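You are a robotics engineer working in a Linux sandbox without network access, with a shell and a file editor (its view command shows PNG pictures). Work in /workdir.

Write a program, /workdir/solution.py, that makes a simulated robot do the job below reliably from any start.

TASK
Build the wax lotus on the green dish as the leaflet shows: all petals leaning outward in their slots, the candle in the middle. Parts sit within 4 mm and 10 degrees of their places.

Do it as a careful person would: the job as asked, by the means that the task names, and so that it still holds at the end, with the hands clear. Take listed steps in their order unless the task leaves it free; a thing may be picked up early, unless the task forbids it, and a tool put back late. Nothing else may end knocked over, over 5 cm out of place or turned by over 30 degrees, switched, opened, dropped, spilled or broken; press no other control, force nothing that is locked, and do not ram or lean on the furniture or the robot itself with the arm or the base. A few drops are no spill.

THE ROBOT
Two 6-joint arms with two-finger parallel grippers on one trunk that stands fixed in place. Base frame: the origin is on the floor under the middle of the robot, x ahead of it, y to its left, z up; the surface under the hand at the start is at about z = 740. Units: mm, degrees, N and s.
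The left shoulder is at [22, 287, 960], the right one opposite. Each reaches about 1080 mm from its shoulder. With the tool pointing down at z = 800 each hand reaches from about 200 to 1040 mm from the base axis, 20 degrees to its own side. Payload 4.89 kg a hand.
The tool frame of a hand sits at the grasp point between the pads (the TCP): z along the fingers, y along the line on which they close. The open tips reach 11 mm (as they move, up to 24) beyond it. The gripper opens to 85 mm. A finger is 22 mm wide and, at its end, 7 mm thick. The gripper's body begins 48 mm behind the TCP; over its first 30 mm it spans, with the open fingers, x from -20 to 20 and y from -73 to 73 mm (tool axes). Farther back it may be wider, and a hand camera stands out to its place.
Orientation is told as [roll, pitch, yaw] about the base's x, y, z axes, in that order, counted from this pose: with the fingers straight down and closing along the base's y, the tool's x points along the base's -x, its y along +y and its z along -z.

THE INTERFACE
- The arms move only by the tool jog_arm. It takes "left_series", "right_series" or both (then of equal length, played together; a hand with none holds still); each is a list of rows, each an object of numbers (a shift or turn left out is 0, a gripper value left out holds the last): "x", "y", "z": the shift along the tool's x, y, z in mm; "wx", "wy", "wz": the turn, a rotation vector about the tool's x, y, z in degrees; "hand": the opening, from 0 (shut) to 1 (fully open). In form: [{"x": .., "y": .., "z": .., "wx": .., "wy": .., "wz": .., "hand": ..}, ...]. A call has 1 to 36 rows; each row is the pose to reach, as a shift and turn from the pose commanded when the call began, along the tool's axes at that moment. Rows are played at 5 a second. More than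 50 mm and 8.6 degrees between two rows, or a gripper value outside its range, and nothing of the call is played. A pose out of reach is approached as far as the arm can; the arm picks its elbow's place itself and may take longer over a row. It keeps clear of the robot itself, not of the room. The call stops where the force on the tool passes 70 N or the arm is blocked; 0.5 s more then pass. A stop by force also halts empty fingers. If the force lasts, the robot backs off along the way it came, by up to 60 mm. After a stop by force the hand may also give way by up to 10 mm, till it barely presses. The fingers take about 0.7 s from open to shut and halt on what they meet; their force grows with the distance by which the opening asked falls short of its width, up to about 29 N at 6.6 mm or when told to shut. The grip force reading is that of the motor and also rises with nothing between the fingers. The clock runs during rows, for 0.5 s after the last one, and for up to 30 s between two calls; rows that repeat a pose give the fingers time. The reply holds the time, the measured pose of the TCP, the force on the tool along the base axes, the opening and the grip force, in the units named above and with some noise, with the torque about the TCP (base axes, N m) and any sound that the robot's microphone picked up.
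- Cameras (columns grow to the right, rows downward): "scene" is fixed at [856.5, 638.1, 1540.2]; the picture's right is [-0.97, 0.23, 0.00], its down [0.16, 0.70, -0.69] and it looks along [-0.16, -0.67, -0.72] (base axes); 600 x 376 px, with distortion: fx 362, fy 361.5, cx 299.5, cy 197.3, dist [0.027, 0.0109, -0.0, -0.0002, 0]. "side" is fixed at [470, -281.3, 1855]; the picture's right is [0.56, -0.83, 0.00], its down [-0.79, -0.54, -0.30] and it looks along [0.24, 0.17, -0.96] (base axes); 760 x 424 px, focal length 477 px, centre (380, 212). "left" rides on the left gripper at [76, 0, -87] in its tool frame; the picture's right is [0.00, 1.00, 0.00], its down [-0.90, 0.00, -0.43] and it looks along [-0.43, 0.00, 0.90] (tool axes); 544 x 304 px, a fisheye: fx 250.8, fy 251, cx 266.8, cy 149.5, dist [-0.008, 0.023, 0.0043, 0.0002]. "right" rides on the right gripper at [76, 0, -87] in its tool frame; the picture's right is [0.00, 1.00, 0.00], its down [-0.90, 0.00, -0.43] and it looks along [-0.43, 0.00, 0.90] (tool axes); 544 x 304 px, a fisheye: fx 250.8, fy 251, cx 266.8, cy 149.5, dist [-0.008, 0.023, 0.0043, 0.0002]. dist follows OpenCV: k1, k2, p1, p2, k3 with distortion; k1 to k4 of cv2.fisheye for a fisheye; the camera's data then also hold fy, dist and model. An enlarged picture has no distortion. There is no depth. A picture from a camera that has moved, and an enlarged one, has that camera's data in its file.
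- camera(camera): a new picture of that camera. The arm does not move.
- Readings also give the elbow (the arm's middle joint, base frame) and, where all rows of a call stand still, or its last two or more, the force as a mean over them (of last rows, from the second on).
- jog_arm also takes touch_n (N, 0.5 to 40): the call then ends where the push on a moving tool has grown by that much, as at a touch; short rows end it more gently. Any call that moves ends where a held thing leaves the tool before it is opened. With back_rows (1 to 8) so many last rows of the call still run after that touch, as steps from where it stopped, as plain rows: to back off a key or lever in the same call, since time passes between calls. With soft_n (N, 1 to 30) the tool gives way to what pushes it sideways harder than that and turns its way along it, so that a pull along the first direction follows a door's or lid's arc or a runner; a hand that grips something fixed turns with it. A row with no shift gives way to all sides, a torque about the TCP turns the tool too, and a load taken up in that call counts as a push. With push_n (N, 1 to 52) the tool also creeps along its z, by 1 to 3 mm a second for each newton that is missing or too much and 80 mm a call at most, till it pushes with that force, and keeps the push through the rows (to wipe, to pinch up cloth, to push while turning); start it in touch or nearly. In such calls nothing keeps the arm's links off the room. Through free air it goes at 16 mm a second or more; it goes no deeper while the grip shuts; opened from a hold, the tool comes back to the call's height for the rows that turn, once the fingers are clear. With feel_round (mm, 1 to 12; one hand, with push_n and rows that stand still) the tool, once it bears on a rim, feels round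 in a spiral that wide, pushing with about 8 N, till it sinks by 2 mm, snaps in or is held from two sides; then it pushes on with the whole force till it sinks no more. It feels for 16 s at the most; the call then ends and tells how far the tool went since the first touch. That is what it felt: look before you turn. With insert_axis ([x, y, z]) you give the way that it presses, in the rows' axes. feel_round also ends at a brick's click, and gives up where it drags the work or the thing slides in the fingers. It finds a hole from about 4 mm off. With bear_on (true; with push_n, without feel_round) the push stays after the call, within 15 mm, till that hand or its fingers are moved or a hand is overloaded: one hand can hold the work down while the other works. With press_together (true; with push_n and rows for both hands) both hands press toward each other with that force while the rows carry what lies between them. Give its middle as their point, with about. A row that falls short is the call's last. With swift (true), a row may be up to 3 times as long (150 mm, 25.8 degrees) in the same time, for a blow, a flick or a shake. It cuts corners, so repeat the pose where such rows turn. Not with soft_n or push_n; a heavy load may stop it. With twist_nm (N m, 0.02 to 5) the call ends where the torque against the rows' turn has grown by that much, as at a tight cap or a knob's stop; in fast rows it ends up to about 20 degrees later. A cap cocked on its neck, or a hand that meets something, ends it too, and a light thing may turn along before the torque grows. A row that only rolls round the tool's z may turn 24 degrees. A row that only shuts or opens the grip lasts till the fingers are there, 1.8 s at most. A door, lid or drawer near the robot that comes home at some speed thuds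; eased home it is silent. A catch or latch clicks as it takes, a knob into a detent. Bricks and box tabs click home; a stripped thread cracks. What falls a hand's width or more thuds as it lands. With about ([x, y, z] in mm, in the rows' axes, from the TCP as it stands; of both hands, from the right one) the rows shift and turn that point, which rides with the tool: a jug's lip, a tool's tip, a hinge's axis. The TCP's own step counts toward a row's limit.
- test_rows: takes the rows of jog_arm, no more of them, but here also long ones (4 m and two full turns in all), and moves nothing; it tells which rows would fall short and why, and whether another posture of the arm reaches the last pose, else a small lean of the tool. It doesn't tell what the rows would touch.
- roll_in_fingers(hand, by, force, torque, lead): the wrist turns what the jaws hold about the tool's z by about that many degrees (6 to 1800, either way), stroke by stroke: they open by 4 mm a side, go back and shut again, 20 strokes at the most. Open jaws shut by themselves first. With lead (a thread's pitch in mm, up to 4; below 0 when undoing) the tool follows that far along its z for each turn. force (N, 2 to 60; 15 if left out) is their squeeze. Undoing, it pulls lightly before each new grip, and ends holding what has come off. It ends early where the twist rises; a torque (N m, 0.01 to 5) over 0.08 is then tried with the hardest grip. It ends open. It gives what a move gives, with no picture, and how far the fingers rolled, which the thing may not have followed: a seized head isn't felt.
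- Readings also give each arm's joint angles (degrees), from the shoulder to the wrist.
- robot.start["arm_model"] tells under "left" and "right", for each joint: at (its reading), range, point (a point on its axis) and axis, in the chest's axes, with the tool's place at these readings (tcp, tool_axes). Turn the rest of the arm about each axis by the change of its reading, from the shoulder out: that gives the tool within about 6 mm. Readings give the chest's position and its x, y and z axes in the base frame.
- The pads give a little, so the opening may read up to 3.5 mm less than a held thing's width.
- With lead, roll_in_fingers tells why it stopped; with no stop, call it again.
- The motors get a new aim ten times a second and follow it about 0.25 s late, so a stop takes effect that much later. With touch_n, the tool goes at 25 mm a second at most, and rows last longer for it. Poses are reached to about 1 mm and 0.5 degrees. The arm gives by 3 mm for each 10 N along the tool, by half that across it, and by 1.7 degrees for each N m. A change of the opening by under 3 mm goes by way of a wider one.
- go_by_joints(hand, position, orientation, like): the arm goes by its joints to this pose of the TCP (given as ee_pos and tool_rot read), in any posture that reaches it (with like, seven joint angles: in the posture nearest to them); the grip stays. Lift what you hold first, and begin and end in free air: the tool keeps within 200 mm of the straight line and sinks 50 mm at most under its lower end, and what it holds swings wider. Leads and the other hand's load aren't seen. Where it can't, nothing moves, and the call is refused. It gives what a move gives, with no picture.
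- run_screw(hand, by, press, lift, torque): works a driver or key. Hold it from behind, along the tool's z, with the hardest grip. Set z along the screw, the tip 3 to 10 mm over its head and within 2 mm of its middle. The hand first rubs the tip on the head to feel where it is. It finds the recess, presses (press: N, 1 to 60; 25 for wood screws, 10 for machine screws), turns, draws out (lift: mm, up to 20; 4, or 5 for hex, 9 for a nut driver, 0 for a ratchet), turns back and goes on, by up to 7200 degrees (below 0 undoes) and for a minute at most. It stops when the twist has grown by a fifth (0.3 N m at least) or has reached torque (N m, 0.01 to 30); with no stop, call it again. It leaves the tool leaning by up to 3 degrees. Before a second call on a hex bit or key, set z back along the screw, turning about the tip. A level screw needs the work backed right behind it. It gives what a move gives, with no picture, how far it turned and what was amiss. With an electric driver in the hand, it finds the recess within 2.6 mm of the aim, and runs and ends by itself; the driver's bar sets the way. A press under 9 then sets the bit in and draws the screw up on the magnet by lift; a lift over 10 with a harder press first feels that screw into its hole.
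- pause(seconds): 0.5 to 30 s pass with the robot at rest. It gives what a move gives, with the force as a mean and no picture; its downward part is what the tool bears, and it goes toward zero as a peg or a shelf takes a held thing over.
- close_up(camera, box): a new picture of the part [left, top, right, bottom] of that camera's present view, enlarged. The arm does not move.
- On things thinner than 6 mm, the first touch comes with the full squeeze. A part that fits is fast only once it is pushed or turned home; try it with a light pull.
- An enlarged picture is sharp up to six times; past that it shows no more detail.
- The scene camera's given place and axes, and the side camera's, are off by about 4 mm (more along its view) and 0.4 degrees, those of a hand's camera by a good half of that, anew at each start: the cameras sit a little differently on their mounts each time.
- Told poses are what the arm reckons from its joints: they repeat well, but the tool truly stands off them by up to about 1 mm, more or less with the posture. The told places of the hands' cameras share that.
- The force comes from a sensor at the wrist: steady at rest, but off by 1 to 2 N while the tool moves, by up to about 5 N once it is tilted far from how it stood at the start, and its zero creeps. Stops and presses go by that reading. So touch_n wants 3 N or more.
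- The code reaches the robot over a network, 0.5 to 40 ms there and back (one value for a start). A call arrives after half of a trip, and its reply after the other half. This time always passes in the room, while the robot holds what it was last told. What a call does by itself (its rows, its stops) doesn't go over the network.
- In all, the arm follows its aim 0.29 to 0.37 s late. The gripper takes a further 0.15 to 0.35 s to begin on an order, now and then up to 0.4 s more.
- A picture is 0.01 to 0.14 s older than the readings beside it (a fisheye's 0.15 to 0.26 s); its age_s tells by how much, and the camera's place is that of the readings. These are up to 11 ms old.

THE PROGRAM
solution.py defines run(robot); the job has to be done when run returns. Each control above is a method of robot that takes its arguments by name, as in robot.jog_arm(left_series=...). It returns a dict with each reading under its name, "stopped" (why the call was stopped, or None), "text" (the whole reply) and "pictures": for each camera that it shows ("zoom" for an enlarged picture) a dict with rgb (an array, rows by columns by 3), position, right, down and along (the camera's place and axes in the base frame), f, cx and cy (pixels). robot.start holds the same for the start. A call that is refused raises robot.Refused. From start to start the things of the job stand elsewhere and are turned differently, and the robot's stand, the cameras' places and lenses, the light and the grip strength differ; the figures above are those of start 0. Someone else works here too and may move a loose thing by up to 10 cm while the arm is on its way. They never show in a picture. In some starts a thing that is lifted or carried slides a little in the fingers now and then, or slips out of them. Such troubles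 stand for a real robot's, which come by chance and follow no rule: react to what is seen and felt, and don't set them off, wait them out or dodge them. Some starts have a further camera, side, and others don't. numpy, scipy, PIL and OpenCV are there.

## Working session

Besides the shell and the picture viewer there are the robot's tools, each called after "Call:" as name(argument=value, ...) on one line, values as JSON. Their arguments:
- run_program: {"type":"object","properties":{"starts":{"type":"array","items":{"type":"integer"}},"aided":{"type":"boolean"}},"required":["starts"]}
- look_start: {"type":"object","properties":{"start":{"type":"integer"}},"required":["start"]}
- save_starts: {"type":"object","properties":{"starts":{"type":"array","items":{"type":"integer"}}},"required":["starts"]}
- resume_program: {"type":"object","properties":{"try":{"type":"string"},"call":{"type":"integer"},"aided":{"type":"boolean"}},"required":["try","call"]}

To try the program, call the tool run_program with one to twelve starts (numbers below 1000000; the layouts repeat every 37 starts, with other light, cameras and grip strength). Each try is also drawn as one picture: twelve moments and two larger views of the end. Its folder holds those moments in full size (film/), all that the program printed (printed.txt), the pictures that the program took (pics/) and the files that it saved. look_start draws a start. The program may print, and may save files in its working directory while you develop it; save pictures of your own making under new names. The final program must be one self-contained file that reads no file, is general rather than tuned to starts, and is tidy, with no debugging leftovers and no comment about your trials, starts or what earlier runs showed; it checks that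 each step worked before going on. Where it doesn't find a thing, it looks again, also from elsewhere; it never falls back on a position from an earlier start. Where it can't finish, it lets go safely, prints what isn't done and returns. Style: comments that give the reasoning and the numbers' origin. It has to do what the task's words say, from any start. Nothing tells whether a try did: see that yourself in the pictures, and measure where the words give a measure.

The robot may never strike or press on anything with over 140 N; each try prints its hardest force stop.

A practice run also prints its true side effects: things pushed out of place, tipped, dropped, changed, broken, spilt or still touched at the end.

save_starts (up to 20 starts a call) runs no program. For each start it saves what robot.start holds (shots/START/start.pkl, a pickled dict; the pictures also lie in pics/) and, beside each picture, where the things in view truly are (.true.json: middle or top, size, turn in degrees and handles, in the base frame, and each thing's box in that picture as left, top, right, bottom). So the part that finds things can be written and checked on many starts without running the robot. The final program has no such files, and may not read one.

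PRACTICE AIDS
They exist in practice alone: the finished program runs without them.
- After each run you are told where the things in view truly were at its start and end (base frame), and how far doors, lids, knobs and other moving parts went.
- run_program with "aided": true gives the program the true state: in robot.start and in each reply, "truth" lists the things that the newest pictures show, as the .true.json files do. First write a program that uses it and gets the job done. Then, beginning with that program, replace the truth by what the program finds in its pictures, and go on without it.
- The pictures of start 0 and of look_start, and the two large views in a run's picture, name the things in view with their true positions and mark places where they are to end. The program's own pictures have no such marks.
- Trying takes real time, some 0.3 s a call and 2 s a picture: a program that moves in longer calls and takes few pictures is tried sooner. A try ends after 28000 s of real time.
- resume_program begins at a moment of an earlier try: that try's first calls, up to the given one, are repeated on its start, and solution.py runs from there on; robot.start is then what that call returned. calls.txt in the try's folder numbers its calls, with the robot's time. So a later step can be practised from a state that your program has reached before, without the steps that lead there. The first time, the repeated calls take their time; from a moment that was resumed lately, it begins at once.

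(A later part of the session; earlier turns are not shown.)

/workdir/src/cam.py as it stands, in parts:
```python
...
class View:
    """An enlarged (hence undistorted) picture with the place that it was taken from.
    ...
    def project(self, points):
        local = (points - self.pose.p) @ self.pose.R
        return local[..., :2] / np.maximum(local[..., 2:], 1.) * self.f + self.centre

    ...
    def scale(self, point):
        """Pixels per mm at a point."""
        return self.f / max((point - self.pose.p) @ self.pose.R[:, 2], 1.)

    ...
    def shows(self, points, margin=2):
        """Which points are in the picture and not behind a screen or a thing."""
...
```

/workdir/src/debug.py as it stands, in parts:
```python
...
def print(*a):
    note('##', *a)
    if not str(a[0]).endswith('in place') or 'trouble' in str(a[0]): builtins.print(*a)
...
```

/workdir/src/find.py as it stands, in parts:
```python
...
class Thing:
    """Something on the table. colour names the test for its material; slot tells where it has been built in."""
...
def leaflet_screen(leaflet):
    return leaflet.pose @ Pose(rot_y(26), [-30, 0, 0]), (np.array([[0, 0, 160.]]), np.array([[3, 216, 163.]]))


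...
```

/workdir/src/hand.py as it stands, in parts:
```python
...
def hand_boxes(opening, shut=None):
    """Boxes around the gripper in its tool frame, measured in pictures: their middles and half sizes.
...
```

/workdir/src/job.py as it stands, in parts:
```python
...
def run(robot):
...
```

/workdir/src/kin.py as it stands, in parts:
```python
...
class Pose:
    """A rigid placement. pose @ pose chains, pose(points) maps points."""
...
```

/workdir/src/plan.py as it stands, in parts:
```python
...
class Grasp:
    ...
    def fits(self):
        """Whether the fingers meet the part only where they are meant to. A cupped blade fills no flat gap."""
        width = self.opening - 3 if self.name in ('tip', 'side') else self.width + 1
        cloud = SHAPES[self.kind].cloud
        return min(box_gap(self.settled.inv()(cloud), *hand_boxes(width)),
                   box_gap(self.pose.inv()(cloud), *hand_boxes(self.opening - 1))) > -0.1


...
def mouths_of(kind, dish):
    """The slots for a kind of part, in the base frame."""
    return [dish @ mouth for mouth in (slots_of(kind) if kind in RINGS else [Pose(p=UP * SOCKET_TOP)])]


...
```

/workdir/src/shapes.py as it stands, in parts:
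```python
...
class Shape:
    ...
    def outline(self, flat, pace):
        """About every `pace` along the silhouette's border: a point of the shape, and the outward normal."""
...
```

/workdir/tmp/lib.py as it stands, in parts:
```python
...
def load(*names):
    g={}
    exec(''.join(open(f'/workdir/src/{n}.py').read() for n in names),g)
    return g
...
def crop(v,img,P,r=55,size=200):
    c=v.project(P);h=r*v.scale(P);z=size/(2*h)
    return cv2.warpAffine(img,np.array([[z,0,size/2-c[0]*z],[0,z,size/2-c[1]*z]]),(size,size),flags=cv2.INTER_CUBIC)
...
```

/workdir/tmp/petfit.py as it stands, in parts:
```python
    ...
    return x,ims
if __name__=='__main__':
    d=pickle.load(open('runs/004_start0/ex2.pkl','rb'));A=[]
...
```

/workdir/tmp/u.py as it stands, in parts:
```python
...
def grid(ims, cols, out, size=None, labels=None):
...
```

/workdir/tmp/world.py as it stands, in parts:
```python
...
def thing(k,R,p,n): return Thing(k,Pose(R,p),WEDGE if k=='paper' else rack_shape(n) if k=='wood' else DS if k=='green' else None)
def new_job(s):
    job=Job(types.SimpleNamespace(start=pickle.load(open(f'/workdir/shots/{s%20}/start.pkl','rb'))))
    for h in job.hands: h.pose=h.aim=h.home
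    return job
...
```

```bash
cd /workdir && cat tmp/lib.py tmp/u.py tmp/world.py tmp/simplan.py; cat src/shapes.py
```

```text
import sys; sys.path[:0]=['/workdir/tmp']
from u import *
def load(*names):
    g={}
    exec(''.join(open(f'/workdir/src/{n}.py').read() for n in names),g)
    return g
def survey(g,s):
    L=pickle.load(open(f'/workdir/runs/008_start{s}/log.pkl','rb'));tb,M,D=pickle.load(open('/workdir/tmp/cal.pkl','rb'))[s]
    P=g['Pose'];V=[g['View'](l[2],tb[l[1]],P(*M[l[1]]),[(P(l[3],l[4]),g['hand_boxes'](85))]) for l in L]
    return [V[i] for i in (5,6,7,8,9,10,15,16,17,18,19,20)],P(*D),V
def crop(v,img,P,r=55,size=200):
    c=v.project(P);h=r*v.scale(P);z=size/(2*h)
    return cv2.warpAffine(img,np.array([[z,0,size/2-c[0]*z],[0,z,size/2-c[1]*z]]),(size,size),flags=cv2.INTER_CUBIC)
def overlay(t,v,r=55,size=200,others=()):
    im=crop(v,v.picture['rgb'],t.middle,r,size);c=v.project(t.middle);z=size/(2*r*v.scale(t.middle))
    for u in (t,*others):
        pts=u.shape.outline(v.project(u.pose(u.shape.vertices)),3*v.scale(u.middle))[0]
        for p in (v.project(u.pose(pts))-c)*z+size/2: cv2.circle(im,tuple(np.round(np.clip(p,-1e4,1e4)*4).astype(int)),3,(0,0,255),-1,cv2.LINE_AA,2)
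    return im
import numpy as np, cv2, pickle
def grid(ims, cols, out, size=None, labels=None):
    if size: ims=[cv2.resize(i,(size,int(size*i.shape[0]/i.shape[1])),interpolation=cv2.INTER_AREA if i.shape[1]>size else cv2.INTER_CUBIC) for i in ims]
    h=max(i.shape[0] for i in ims); w=max(i.shape[1] for i in ims)
    M=np.zeros((h*((len(ims)+cols-1)//cols),w*cols,3),np.uint8)
    for k,i in enumerate(ims):
        y,x=(k//cols)*h,(k%cols)*w
        if i.ndim==2: i=np.dstack([i]*3)
        M[y:y+i.shape[0],x:x+i.shape[1]]=i
        if labels: cv2.putText(M,str(labels[k]),(x+3,y+14),0,0.45,(0,0,255),1)
    cv2.imwrite(out,M[...,::-1])
from lib import *
import time,types
g=load('head','kin','hand','cam','shapes','dish','find','plan','job');g['note']=g['snap']=lambda *a:None;globals().update(g)
np.set_printoptions(suppress=True,linewidth=220,precision=1)
@functools.lru_cache(None)
def rack_shape(n):
    for (l,w),xs,ys in RACKS:
        s=Shape(3.5,block(l/2,w/2,0,BOARD,.8),*[block(5.6,9.5,BOARD,POST,pose=Pose(p=[x,y,0])) for x in xs for y in ys])
        if len(s.vertices)==n: return s
WEDGE=Shape(8.,hull([[x-32,y,z] for y in (-213,213) for x,z in ((0,0),(138,284),(145,284),(145,0))]));DS=dish_shape()
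def thing(k,R,p,n): return Thing(k,Pose(R,p),WEDGE if k=='paper' else rack_shape(n) if k=='wood' else DS if k=='green' else None)
def new_job(s):
    job=Job(types.SimpleNamespace(start=pickle.load(open(f'/workdir/shots/{s%20}/start.pkl','rb'))))
    for h in job.hands: h.pose=h.aim=h.home
    return job
def world(s):
    B,D,T=pickle.load(open('/workdir/tmp/worlds.pkl','rb'))[s];job=new_job(s)
    job.borders=B;job.dish=Thing('green',Pose(D[0],[*D[1][:2],740]),DS);job.things=[job.dish]+[thing(k,R,p,n) for k,R,p,q,n in T]
    for t in job.things:
        if t.kind=='candle' and t.pose.R[2,2]<0: t.pose=t.pose@Pose(rot_x(180),UP*87)
        if t.kind in COUNTS: t.pose=t.on_table()
    return job
from world import *
import os
for s in map(int,sys.argv[1:]):
    job=world(s);out=[];t00=time.time()
    for n in range(40):
        kind=next((k for k in COUNTS if job.free_slots(k)),None)
        if not kind: break
        t0=time.time();mv=job.next_move(kind);t1=time.time()-t0
        if not mv: out.append(f'STUCK {[(p.middle,p.pose.R[2]) for p in job.loose(kind)]}');break
        m,part=mv;P=Planner(job,part)
        if os.environ.get("V"): print(n,out[-1:],round(t1,1),flush=True)
        if m==job.draw_out:
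            h,pose,sh=P.best_drag(job.hands);part.moves+=1;out.append(f'[DRAG {part.kind[0]} {part.middle} {sh} ({t1:.0f}s)]');part.pose=part.pose.shifted(sh)
        elif m==job.move_aside:
            part.moves+=1
            c,h,gr=P.best_pick(job.hands);pose=P.best_spot(h,gr);part.pose=pose@gr.settled.inv();out.append(f'[aside {part.kind[0]} {gr.name} {c:.1f} ({t1:.0f}s)]')
        else:
            c,h,gr=P.best_plan(job.hands);cs,i,mouth=P.best_slot(h,gr);txt=f'{part.kind[0]}{h.side[0].upper()} {gr.name}'
            if cs>=6 or gr.name not in('edges','tip','top'):
                cm,g2,pose=P.best_meeting(h,gr);cs,i,mouth=P.best_slot(h.other,g2);txt+=f'>{g2.name}'
            part.pose,part.slot=seated(kind,mouth),i;out.append(f'{txt} {c:.1f}/{cs:.1f}'+(f' ({t1:.0f}s)' if t1>2.5 else ''))
    print(s,round(time.time()-t00),'|'.join(out))


# ---------------------------------------------------------------- the things' shapes
# All sizes were measured in close pictures. A petal's frame: the origin is under its tab,
# x runs across the blade, y the way that it leans and z up the tab.
# Per kind of blade: half width, length of the spine, the spine's lean at the foot, its bend up to the tip.
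BLADES = {'red': (25., 69.3, 48.3, 20.), 'pink': (22., 61.8, 32.5, 6.8), 'white': (16., 50.3, 19.5, -11.)}
CANDLE_RADIUS, CANDLE_HEIGHT = 10.3, 87.


def hull(vertices, pose=Pose()):
    """A convex piece: its vertices, and its triangles wound anticlockwise from outside."""
    vertices = pose(vertices)
    solid = ConvexHull(vertices)
    faces = solid.simplices.copy()
    a, b, c = (vertices[faces[:, k]] for k in range(3))
    inward = (np.cross(b - a, c - a) * solid.equations[:, :3]).sum(1) < 0
    faces[inward] = faces[inward, ::-1]
    return vertices, faces


def block(a, b, low, high, bevel=0., pose=Pose()):
    return hull([[sx * (a - bevel * (k != 0)), sy * (b - bevel * (k != 1)), z + sz * bevel * (k != 2)]
                 for sx in (1, -1) for sy in (1, -1) for z, sz in ((low, 1), (high, -1))
                 for k in range(3 if bevel else 1)], pose)


def lathe(*profile):
    return hull([rot_z(bearing) @ [radius, 0, z] for radius, z in profile for bearing in range(0, 360, 12)])


def blade_surface(kind, s, u):
    """Points in the middle of a blade, at s (0 foot, 1 tip) and u (-1 to 1 across), and the spine's normal.

    The spine is an arc, the half width a power of a sine, and the blade is cupped by 0.31 of that."""
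    width, length, lean, bend = BLADES[kind]
    s, u = np.broadcast_arrays(np.asarray(s, float), u)
    chord, slope = np.radians(lean + bend * s / 2), np.radians(lean + bend * s)
    along = length * s * np.sinc(bend * s / 360)
    normal = np.stack([0 * s, -np.cos(slope), np.sin(slope)], -1)
    end = np.where(s < 0.5, 5.1, 0.9)
    half = end + (width - end) * abs(np.sin(np.pi * s)) ** 0.82
    spine = np.stack([half * u, 0.6 + along * np.sin(chord), 17.7 + along * np.cos(chord)], -1)
    return spine + (0.31 * half * u * u)[..., None] * normal, normal


def blade(kind):
    s = np.array([0, .07, .14, .22, .3, .38, .46, .54, .62, .7, .78, .85, .91, .96, 1])
    middle, normal = blade_surface(kind, s[:, None], np.linspace(-1, 1, 7))
    rings = np.concatenate([middle + normal, (middle - normal)[:, ::-1]], 1)        # 2 mm thick
    index = np.arange(rings.size // 3).reshape(len(s), 14)
    after = np.roll(index, -1, 1)
    quads = np.concatenate([np.stack([index[:-1], after[:-1], after[1:], index[1:]], -1).reshape(-1, 4),
                            [[j, 13 - j, 12 - j, j + 1] for j in range(6)],
                            [index[-1, [j, j + 1, 12 - j, 13 - j]] for j in range(6)]])
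    return rings.reshape(-1, 3), np.concatenate([quads[:, [0, 1, 2]], quads[:, [0, 2, 3]]])


class Shape:
    """A triangle mesh, joined from closed pieces, with a cloud of points on it that lie about `pace` apart."""

    def __init__(self, pace, *pieces):
        self.vertices = np.concatenate([v for v, _ in pieces])
        firsts = np.cumsum([0] + [len(v) for v, _ in pieces])
        self.faces = np.concatenate([f + first for (_, f), first in zip(pieces, firsts)])
        sides = np.sort(self.faces[:, [0, 1, 1, 2, 2, 0]].reshape(-1, 2), 1)
        order = np.lexsort(sides.T)
        self.edges, self.beside = sides[order[::2]], order.reshape(-1, 2) // 3
        corners = self.vertices[self.faces]
        normals = np.cross(corners[:, 1] - corners[:, 0], corners[:, 2] - corners[:, 0])
        normals /= np.linalg.norm(normals, axis=1)[:, None] + 1e-9
        creases = self.edges[np.prod(normals[self.beside], 1).sum(1) < 0.8]
        points = [np.linspace(a, b, int(2 * np.linalg.norm(a - b) / pace) + 2) for a, b in self.vertices[creases]]
        for triangle in corners:
            n = int(1.5 * np.ptp(triangle, axis=0).max() / pace) + 2
            i, j = np.triu_indices(n + 1)
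            points.append(np.c_[i, j - i, n - j] / n @ triangle)
        points = np.concatenate(points)                 # the creases come first, so thinning keeps them
        self.cloud = points[np.unique(np.round(points / pace), axis=0, return_index=True)[1]]
        self.middle = self.cloud.mean(0)
        self.few = self.cloud[::max(1, len(self.cloud) // 70)]

    def silhouette(self, flat, size):
        """The mask of the shape in a picture of this size, from the vertices' places in it, and the near faces."""
        a, b, c = (flat[self.faces[:, k]] for k in range(3))
        front = (b - a)[:, 0] * (c - a)[:, 1] < (b - a)[:, 1] * (c - a)[:, 0]
        mask = np.zeros(tuple(size[::-1]), np.uint8)
        for triangle in np.int32(np.clip(flat, -3e4, 3e4) * 16)[self.faces[front]]:
            cv2.fillConvexPoly(mask, triangle, 1, cv2.LINE_8, 4)
        return mask, front

    def outline(self, flat, pace):
        """About every `pace` along the silhouette's border: a point of the shape, and the outward normal."""
        low, zoom = flat.min(0), 280 / np.ptp(flat, axis=0).max()
        mask, front = self.silhouette((flat - low) * zoom + 10, (300, 300))
        edges = self.edges[front[self.beside[:, 0]] != front[self.beside[:, 1]]]
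        runs = flat[edges[:, 1]] - flat[edges[:, 0]]
        lengths = np.linalg.norm(runs, axis=1) + 1e-9
        ends = np.cumsum(lengths)
        marks = np.arange(pace / 2, ends[-1], pace)
        k = np.searchsorted(ends, marks)
        t = ((ends[k] - marks) / lengths[k])[:, None]
        spots, normals = flat[edges[k, 1]] - t * runs[k], runs[k, ::-1] * [1, -1] / lengths[k, None]
        # Of the folds, only those with the shape on just one side belong to the border.
        left, right = (mask[tuple(np.int32((spots - low) * zoom + 10.5 + d * normals).T[::-1])] for d in (-2, 2))
        points = self.vertices[edges[k, 1]] * (1 - t) + self.vertices[edges[k, 0]] * t
        return points[left != right], (normals * np.where(left, 1, -1)[:, None])[left != right]

    def stencils(self):
        """4200 turns of the shape, some 15 degrees apart, and a matrix that rates them all on a Patch."""
        turns, rows, cells, weights = [], [], [], []
        for k in range(140):                            # a golden-angle spiral of lines of view
            base = rot_y(math.degrees(math.acos(1 - (2 * k + 1) / 140))) @ rot_z(137.508 * k)
            flat = ((self.vertices - self.middle) @ base.T)[:, :2]
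            border = ((self.outline(flat, 3.5)[0] - self.middle) @ base.T)[:, :2]
            inner = np.argwhere(self.silhouette(flat + 60, (121, 121))[0][::5, ::5])[:, ::-1] * 5 - 60.
            layer = np.r_[np.zeros(len(border), int), np.ones(len(inner), int)]
            for spin in range(0, 360, 12):
                at = np.int32(np.r_[border, inner] @ rot_z(spin)[:2, :2].T / 1.5 + 40.5)
                rows.append(np.full(len(at), len(turns)))
                cells.append((layer * 81 + at[:, 1]) * 81 + at[:, 0])
                turns.append(rot_z(spin) @ base)
        rows, cells = np.concatenate(rows), np.concatenate(cells)
        return turns, csr_matrix((np.ones(len(rows), np.float32), (rows, cells)), (len(turns), 2 * 81 * 81))


SHAPES = {kind: Shape(2.2, block(6, 2.4, 0, 14, 0.5), block(7.5, 3.4, 12.6, 22, 0.9), blade(kind)) for kind in BLADES}
SHAPES['candle'] = Shape(3., lathe((CANDLE_RADIUS, 0), (CANDLE_RADIUS, CANDLE_HEIGHT - 1.5), (5.5, CANDLE_HEIGHT + 1.5)))
```

```bash
cd /workdir && cat > tmp/rl.py <<'E'
# run-log loader:  L=Log('014_start0'); L.view(id); L.fits ; CLI: python tmp/rl.py RUN id id ...  (draws last fit that used each view)
from world import *
class Log:
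    def __init__(s,run):
        s.raw={};s.fits=[];s.run=run
        with open(f'/workdir/runs/{run}/log.pkl','rb') as f:
            while True:
                try: e=pickle.load(f)
                except EOFError: break
                if e[0]=='view': s.raw[e[1]]=e
                elif e[0]=='fit': s.fits.append(e)
    def things(s,i):
        out=[]
        for k,R,p,slot,n in s.raw[i][9]:
            t=thing(k,R,p,n);t.slot=slot;out.append(t)
        return out
    def hands(s,i): return [(Pose(R,p),w) for R,p,w in s.raw[i][8]]
    def view(s,i):
        _,_,side,png,pic,table,mount,off,hands,things,borders=s.raw[i][:11]
        pic=dict(pic,rgb=cv2.imdecode(png,1))
        scr=[(Pose(R,p),hand_boxes(round(w))) for R,p,w in hands]+[leaflet_screen(t) for t in s.things(i) if t.kind=='paper']
        v=View(pic,table,Pose(*mount),scr,off);v.id=i;v.side=side
        return v
    def fit_of(s,i):
        fs=[f for f in s.fits if i in f[7]]
        return fs[0] if fs else None
    def job(s,i):
        job=new_job(int(s.run.split('start')[1]));job.things=s.things(i);job.borders=s.raw[i][10]
        job.dish=job.things[0];job.leaflet=next((t for t in job.things if t.kind=='paper'),None)
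        return job
def draw(v,ts,r=55,size=300,img=None,cols=((0,0,255),(255,160,0),(0,255,0))):
    t=ts[0];im=crop(v,v.picture['rgb'] if img is None else img,t.middle,r,size);c=v.project(t.middle);z=size/(2*r*v.scale(t.middle))
    if im.ndim==2: im=np.dstack([np.uint8(im*255)]*3)
    for u,col in zip(ts,cols):
        pts=u.shape.outline(v.project(u.pose(u.shape.vertices)),2.5*v.scale(u.middle))[0]
        sh=v.shows(u.pose(pts))
        for p,k in zip((v.project(u.pose(pts))-c)*z+size/2,sh): cv2.circle(im,tuple(np.round(np.clip(p,-1e4,1e4)*4).astype(int)),4 if k else 1,col,-1,cv2.LINE_AA,2)
    return im
if __name__=='__main__':
    import os
    ims=[];labs=[]
    for a in sys.argv[1:]:
        if 'start' in a: L=Log(a);continue
        i=int(a);v=L.view(i);f=L.fit_of(i)
        if f and not os.environ.get('RAW'):
            v.pose=Pose(v.pose.R,f[8][f[7].index(i)])
            ims.append(draw(v,[Thing(f[2],Pose(*f[4])),Thing(f[2],Pose(*f[5]))][:int(os.environ.get('N',2))],r=int(os.environ.get('R',55)),size=int(os.environ.get('S',320))));labs.append(f'{i} {f[1]} {f[6]:.2f}')
        else:
            S=int(os.environ.get('S',320));ims.append(cv2.resize(v.picture['rgb'],(S,S*v.size[1]//v.size[0]),interpolation=cv2.INTER_AREA));labs.append(str(i))
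    grid(ims,int(os.environ.get('C',4)),'/workdir/tmp/o.png',labels=labs)
E
python tmp/rl.py 014_start0 39 40 144 149 158 159 160 169 170 171 172 173 174 175 216 230
```

```text
(no output)
```

View /workdir/tmp/o.png

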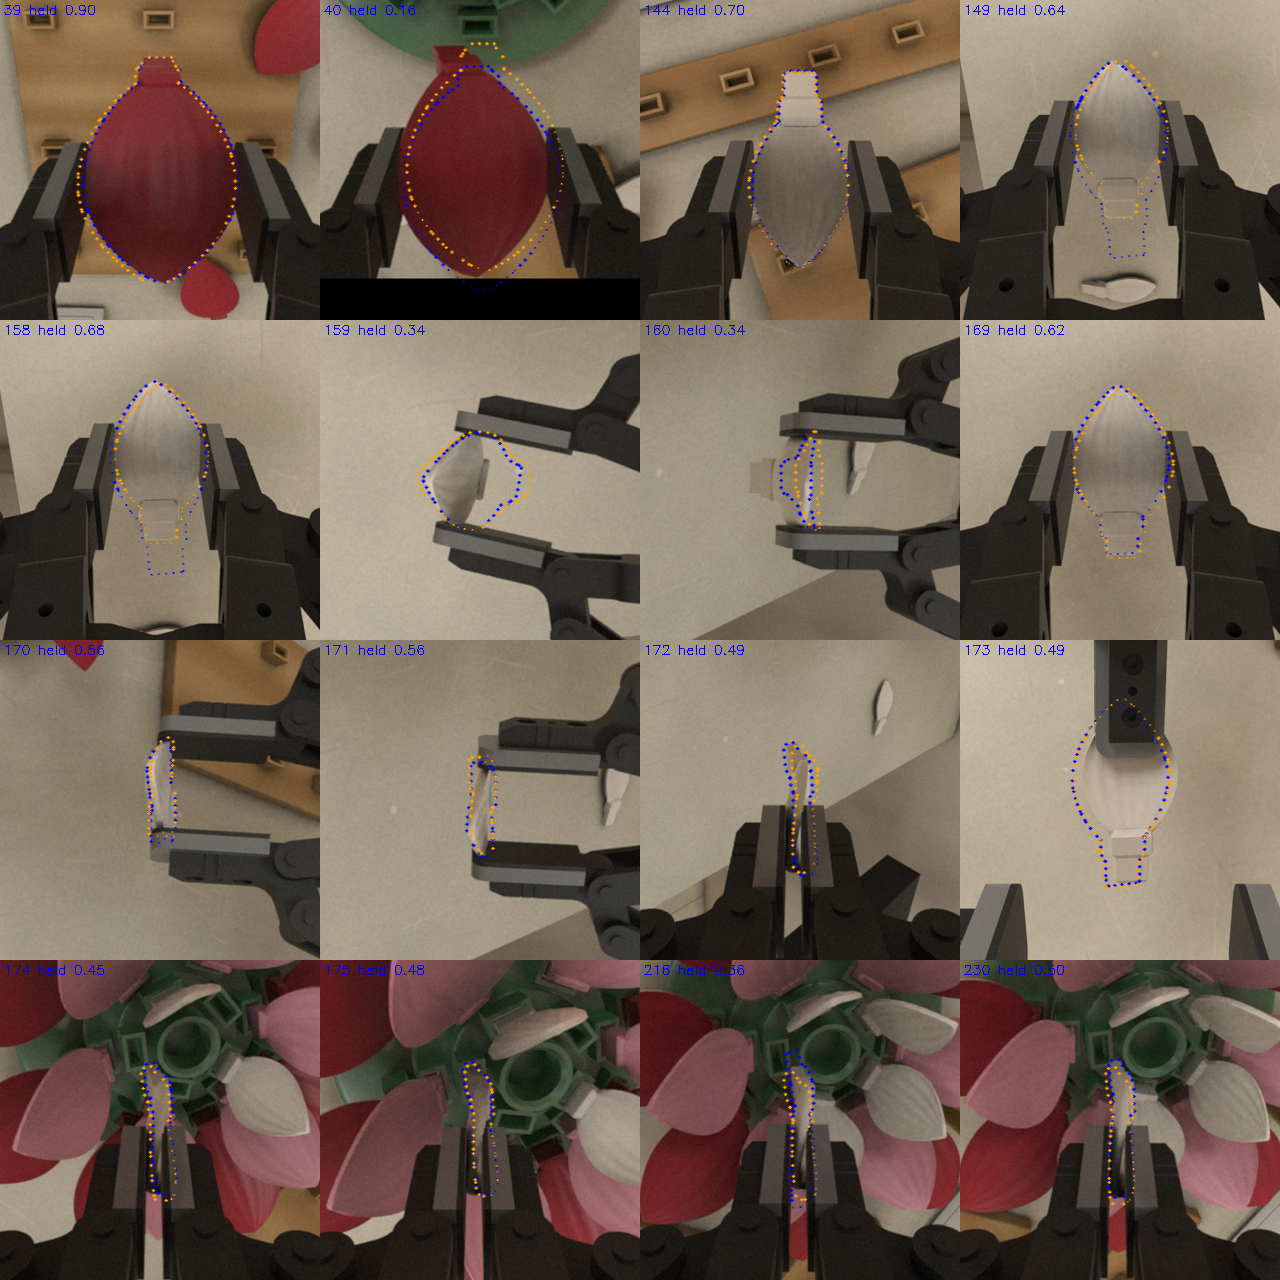

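```bash
cd /workdir && cat > tmp/a.py <<'E'
from rl import *
L=Log('014_start0');ims=[];labs=[]
for i in (174,175,178,181,196,207,216,230):
    v=L.view(i);f=L.fit_of(i);t=Thing(f[2],Pose(*f[4]));c=t.pose([0,0,8])
    im=crop(v,np.uint8(np.clip(v.picture['rgb']*1.6,0,255)),c,22,320);ims.append(im.copy());labs.append(i)
    z=320/(44*v.scale(c));pts=t.shape.outline(v.project(t.pose(t.shape.vertices)),1.5*v.scale(c))[0]
    for p in (v.project(t.pose(pts))-v.project(c))*z+160: cv2.circle(im,tuple(np.round(p*4).astype(int)),3,(0,0,255),-1,cv2.LINE_AA,2)
    for m in mouths_of('white',L.things(i)[0].pose):
        for p in (v.project(m([[a*7.5,b*3.55,0] for a in(-1,1) for b in (-1,1)]))-v.project(c))*z+160: cv2.circle(im,tuple(np.round(p*4).astype(int)),6,(255,255,0),-1,cv2.LINE_AA,2)
    ims.append(im);labs.append('')
    print(i,v.size,v.scale(c))
grid(ims,4,'tmp/o.png',labels=labs)
E
PYTHONPATH=tmp python tmp/a.py; cat src/dish.py
```

```text
# ---------------------------------------------------------------- the dish
# Measured in close pictures. Per ring of slots: radius, height of the rims, first slot's bearing, count.
RINGS = {'red': (55., 25., 22.5, 8), 'pink': (39., 33., 30., 6), 'white': (24.5, 41., 0., 5)}
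SLOT_OUT, SLOT_IN = (9.5, 5.6), (7.5, 3.55)         # half width and half depth of a slot's rim
SOCKET_OUT, SOCKET_IN, SOCKET_TOP = 15.55, 11.2, 47.5
DISH_RADIUS = 81.6


def slots_of(kind):
    """Each slot's mouth in the dish's frame, with y pointing outward."""
    radius, height, first, count = RINGS[kind]
    return [Pose(rot_z(first + 360 * k / count - 90)) @ Pose(p=[0, radius, height]) for k in range(count)]


def rim_samples():
    """Points on the edges of all rims, each with the level direction that leads off the rim."""
    points, outward = [], []
    for mouth in (slot for kind in RINGS for slot in slots_of(kind)):
        for (a, b), way in ((SLOT_OUT, 1), (SLOT_IN, -1)):
            for side in (1, -1):
                points += [mouth([t * a, side * b, 0]) for t in (-.7, -.25, .25, .7)]
                points += [mouth([side * a, t * b, 0]) for t in (-.45, .45)]
                outward += [mouth.R[:, 1] * side * way] * 4 + [mouth.R[:, 0] * side * way] * 2
    for radius, way in ((SOCKET_OUT, 1), (SOCKET_IN, -1)):
        for bearing in range(0, 360, 12):
            points.append(rot_z(bearing) @ [radius, 0, SOCKET_TOP])
            outward.append(rot_z(bearing) @ [way, 0, 0])
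    return np.array(points), np.array(outward)


RIM_POINTS, RIM_OUTWARD = rim_samples()


def rim_score(step, inside, outside):
    """A rim's top is lit, and beside it lies a darker, green wall."""
    return np.maximum(step[..., 1], 0) * outside


def rim_edges(view, dish, reach_mm):
    """The rim samples found in a view: their index, where they were found, and the edge's normal."""
    points, outward = dish(RIM_POINTS), RIM_OUTWARD @ dish.R.T
    pixels = view.project(points)
    along = view.project(points + np.cross(outward, UP) * 0.1) - pixels
    normals = along[:, ::-1] * [1, -1] / np.linalg.norm(along, axis=1)[:, None]
    normals *= np.sign(((view.project(points + outward * 0.1) - pixels) * normals).sum(1))[:, None]
    offsets, scores = find_edges(view, 'green', pixels, normals, max(2., reach_mm * view.scale(dish.p)), rim_score)
    found = np.nonzero((scores > 0.025) & view.shows(points, 4))[0]
    return found, (pixels + normals * offsets[:, None])[found], normals[found]


def plan_grid(middle, half_x, half_y, pace, height):
    """Points of a level grid; rows run along y and columns along x."""
    x, y = np.meshgrid(np.arange(-half_x, half_x + .1, pace), np.arange(-half_y, half_y + .1, pace))
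    return np.stack([x + middle[0], y + middle[1], 0 * x + height], -1)


def search_dish(view, near, reach=30):
    """The dish's pose to about 1 mm, by trying all turns of the slots' pattern on a plan view."""
    shade = np.log(view.colours()[..., 1] + 0.1)
    detail = np.tanh(6 * (shade - blur(shade, 2 * view.scale(near)))) * view.share('green')
    heights = np.unique(RIM_POINTS[:, 2])
    plans = [view.sample(detail, view.project(plan_grid(near, 70 + reach, 70 + reach, 1, TABLE + h))) for h in heights]
    best = (-np.inf, None)
    for yaw in np.arange(-180, 180, 1.5):
        total = 0
        for height, plan in zip(heights, plans):
            ring = RIM_POINTS[:, 2] == height
            pattern = np.zeros((141, 141), np.float32)
            for step in (-1, 1):                    # 1 mm onto the rim is light, 1 mm off it dark
                at = np.round((RIM_POINTS[ring] + step * RIM_OUTWARD[ring]) @ rot_z(yaw).T + 70).astype(int)
                np.add.at(pattern, (at[:, 1], at[:, 0]), -step)
            total = total + cv2.matchTemplate(plan, pattern, cv2.TM_CCORR)
        _, score, _, (u, v) = cv2.minMaxLoc(total)
        if score > best[0]:
            best = (score, Pose(rot_z(yaw), [near[0] + u - reach, near[1] + v - reach, TABLE]))
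    return best[1]


def fit_dish(views, dish, reaches, spread=(30, 30, 0.7, 20), calibrate=False):
    """Refine the level dish's pose; with calibrate, the mount of the camera that took the views as well.

    spread tells how far the pose may be off in x, y, z and yaw.
    Returns the pose, the mount, and how many rim samples per view agree with them."""
    def unpack(x):
        pose = Pose(rot_z(x[3]) @ dish.R, np.r_[dish.p[:2], TABLE] + x[:3])
        if not calibrate:
            return pose, None
        mount = Pose(turn(x[7:10]), x[4:7])
        for view, slack in zip(views, x[10:].reshape(-1, 3)):
            view.pose = (view.told @ mount).shifted(slack)
        return pose, mount

    def misses(x):
        pose = unpack(x)[0]
        return np.concatenate([((view.project(pose(RIM_POINTS[found])) - pixels) * normals).sum(1) / view.scale(pose.p)
                               for view, (found, pixels, normals) in zip(views, edges)])

    # A mount is off by some 2 mm and 0.25 degrees, and each posture of the arm by some 0.4 mm.
    spread = np.array(list(spread) + ([2.2] * 3 + [0.25] * 3 + [0.4] * 3 * len(views) if calibrate else []))
    x = 0 * spread
    for reach in reaches:
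        edges = [rim_edges(view, unpack(x)[0], reach) for view in views]
        x = solve(misses, spread, reach / 2.5, x)
    return *unpack(x), (np.abs(misses(x)) < 0.3).sum() / len(views)


def green_spot(view):
    """The middle of the largest green patch at the dish's height, or None."""
    count, labels = cv2.connectedComponents(np.uint8(view.share('green') > 0.7))
    best = (5000., None)                            # the dish covers 20000 square mm, its prints 4000 at most
    for k in np.nonzero(np.bincount(labels.ravel())[1:] > 200)[0] + 1:
        points = view.lift(np.argwhere(labels == k)[:, ::-1], TABLE + 15)
        area = len(points) / view.scale(points.mean(0)) ** 2
        if area > best[0]:
            outline = cv2.convexHull(points[:, :2].astype(np.float32))
            best = (area, np.array([*cv2.minEnclosingCircle(outline)[0], TABLE]))
    return best[1]Traceback (most recent call last):
  File "/workdir/tmp/a.py", line 1, in <module>
    from rl import *
  File "/workdir/tmp/rl.py", line 2, in <module>
    from world import *
  File "/workdir/tmp/world.py", line 1, in <module>
    from lib import *
  File "/workdir/tmp/lib.py", line 2, in <module>
    from u import *
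  File "/workdir/tmp/u.py", line 1, in <module>
    import numpy as np, cv2, pickle
ModuleNotFoundError: No module named 'cv2'
```

View /workdir/tmp/o.png

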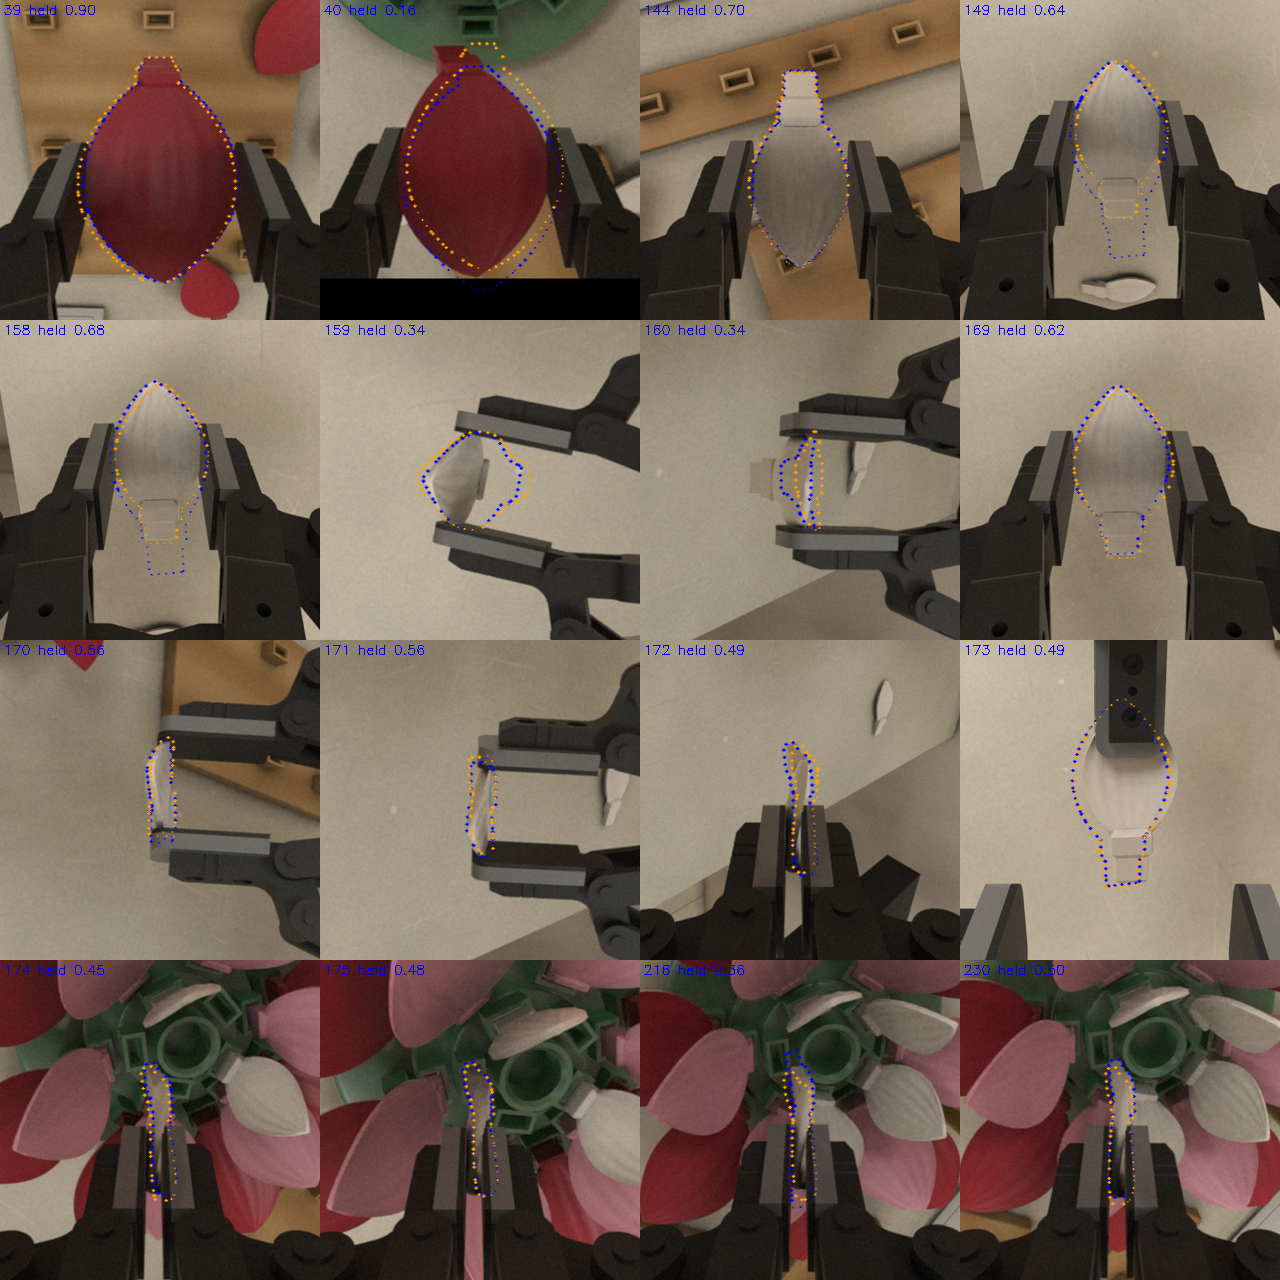

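```bash
cd /workdir && python tmp/a.py
```

```text
174 [544 544] 3.2823672949088287
175 [544 544] 3.3193148196628126
178 [544 544] 3.34843301165257
181 [544 544] 3.275081092127164
196 [544 544] 3.210795639140881
207 [544 544] 3.18393813325913
216 [544 544] 3.409537402698862
230 [544 544] 3.3150715775239536
```

View /workdir/tmp/o.png

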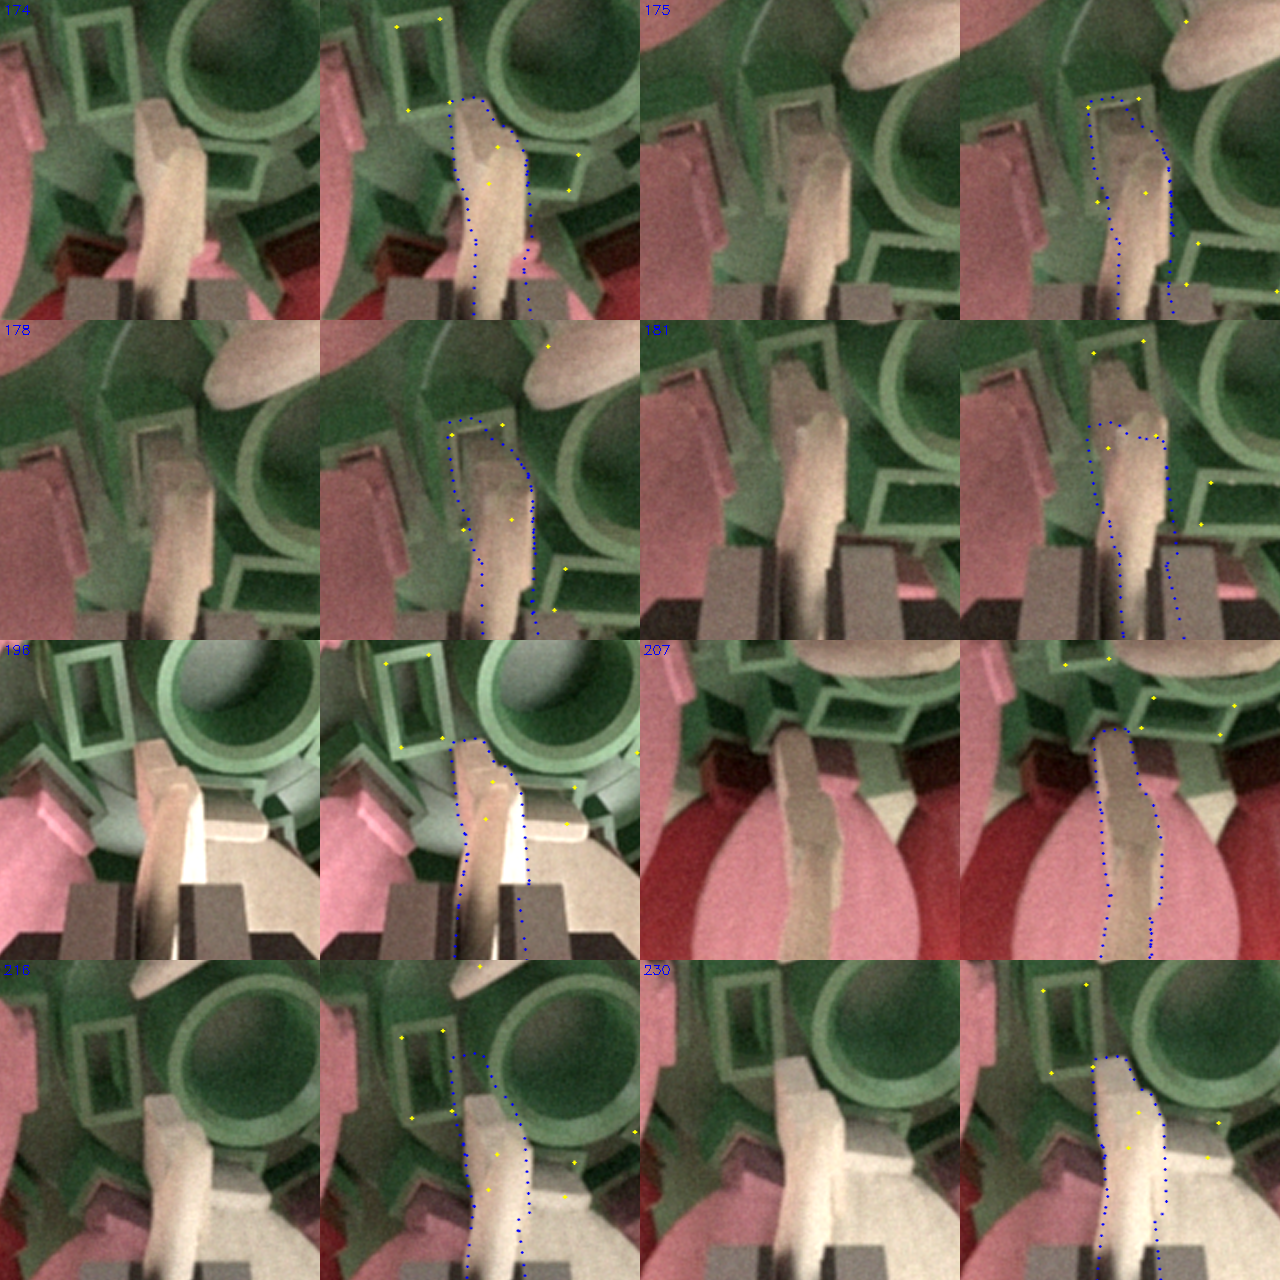

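```bash
cd /workdir && cat > tmp/ins.py <<'E'
import sys,re
for run in sys.argv[1:]:
    print(run);cur='';g=''
    for l in open(f'/workdir/runs/{run}/log.txt'):
        w=l.split()
        if len(w)<4: continue
        if w[3]=='closed': g=w[4]
        if w[3]=='held': k=w[4][0];q=w[6]
        if w[3]=='slot': cur=f'{w[2]} {k}{w[4]} {g} c{w[5]}:'
        if w[3]=='aim':
            n=[float(x) for x in re.findall(r'-?\d+\.\d*',l.split('aim')[1])]
            cur+=f' <{n[0]:.1f},{n[1]:.1f} q{q[1:]}>'
        if w[3]=='down': cur+=f' {float(w[6]):.1f}'
        if w[3]=='again': cur+=f'>{float(w[4]):.1f}'
        if w[3]=='touched': cur+=' T'
        if w[3]=='seated' and cur: cur+=f' seat q{w[6]} low {w[-1]}'
        if w[3]=='##' and cur:
            if 'trouble' in l: cur+=' !!'+' '.join(w[5:])
            if len(cur)>75 or 'tip' in cur: print('  ',cur[:260])
            cur=''
E
python tmp/ins.py 014_start1 014_start3 014_start9; grep -c . runs/014_start*/log.txt; grep -h SOUND runs/014_start*/log.txt | cut -c1-200 | head
```

```text
014_start1
   c527 w2 tip c0.12: <0.5,-2.7 q.54> 12.3 seat q0.72 low 29.98
   c559 w1 tip c0.12: <-0.0,0.1 q.48> 12.2 seat q0.83 low 29.86
   c594 w3 tip c0.12: <-1.5,0.2 q.51> 12.6 seat q0.73 low 29.84
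   c1065 w4 tip c0.34: <-2.5,0.3 q.41> 11.8 seat q0.85 low 28.85
   c1083 c0 top c0.08: <-0.0,0.5 q.77> 11.8>12.1 seat q0.74 low 35.70 seat q0.67 low 30.70
014_start3
   c366 p3 tip c1.25: <-2.0,0.5 q.80> 12.1 seat q0.91 low 21.62
   c450 w1 tip c0.28: !!the white part is not seen in the hand
   c503 w1 tip c0.23: <0.3,3.0 q.42> 1.1>1.2 <0.4,0.3 q.49> 0.2 !!the white part is not seen in the hand
   c557 w1 tip c0.30: <3.2,1.1 q.60> 4.4>4.5 <-0.6,-0.3 q.51> 11.7 seat q0.60 low 29.81
   c592 w3 tip c0.13: <-0.6,1.5 q.50> 3.9>3.9 <0.1,-0.3 q.52> 5.4>5.5 <1.3,-0.4 q.54> 5.3>6.8 <12.0,0.8 q.55> 3.1>3.1 <-10.9,-1.5 q.52> 12.3 seat q0.72 low 29.62
   c765 w4 tip c0.80: !!the white part is not seen in the hand
   c817 w4 tip c0.08: !!the white part is not seen in the hand
   c872 w4 tip c0.23: !!the white part is not seen in the hand
   c919 w4 tip c0.06: !!the white part is not seen in the hand
   c1004 w4 tip c0.22: !!the white part is not seen in the hand
   c1052 w4 tip c0.10: <0.1,0.3 q.55> 11.5 seat q0.81 low 28.67
   c1071 c0 top c0.01: <2.2,-0.7 q.81> 7.9>8.1 <0.8,-3.3 q.72> 7.0>8.0 <0.4,-1.2 q.67> 4.2>5.0 <0.2,0.9 q.74> 6.5>6.8 <0.1,1.8 q.73> 5.2>6.9 <0.5,-1.3 q.76> 5.7>6.8 <-0.1,0.0 q.74> 3.8>3.9 <0.2,0.5 q.78> 7.4>7.4 <0.5,-1.0 q.74> !!the candle part does not go into 
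   c1137 c0 top c0.00: <1.0,-0.7 q.76> T -7.1 <-2.0,1.2 q.71> -2.8 <-1.4,1.5 q.68> -0.6 <-1.0,1.7 q.66> -1.3 <2.9,-3.9 q.64> 3.0>15.4 seat q0.82 low 36.79 seat q0.72 low 30.55
014_start9
   c238 r1 edges c1.55: <0.7,-0.8 q.86> 3.2>4.8 <0.6,0.7 q.83> 11.6 seat q0.80 low 13.61
   c289 r3 edges c2.30: <-0.2,0.9 q.83> 1.4>1.4 <-1.1,1.4 q.81> 11.9 seat q0.97 low 13.88
   c399 p2 tip c1.26: <-0.1,1.9 q.77> 12.2 seat q0.92 low 21.86
   c449 p3 tip c1.26: <1.0,3.6 q.73> 11.4 seat q0.88 low 21.44
   c603 w1 tip c0.25: <0.5,-0.3 q.64> 9.4>9.5 seat q0.79 low 29.31
   c636 w3 tip c0.25: !!the white part is not seen in the hand
   c682 w3 tip c0.15: <-0.3,-0.8 q.62> 11.7 seat q0.82 low 29.69
   c714 w4 tip c0.13: <0.7,1.5 q.41> 1.9>2.0 <1.7,1.3 q.47> -2.5 <-16.0,0.8 q.46> 2.4>2.6 <-13.4,4.3 q.49> 14.6 seat q0.30 low 29.56 seat q0.15 low 28.47 !!1 part(s) not in place
runs/014_start0/log.txt:574
runs/014_start1/log.txt:455
runs/014_start3/log.txt:553
runs/014_start9/log.txt:497
   544   736 c247 SOUND ['heard: thud']
   997  1348 c438 SOUND ['heard: thud']
  1239  1660 c533 SOUND ['heard: thud']
```

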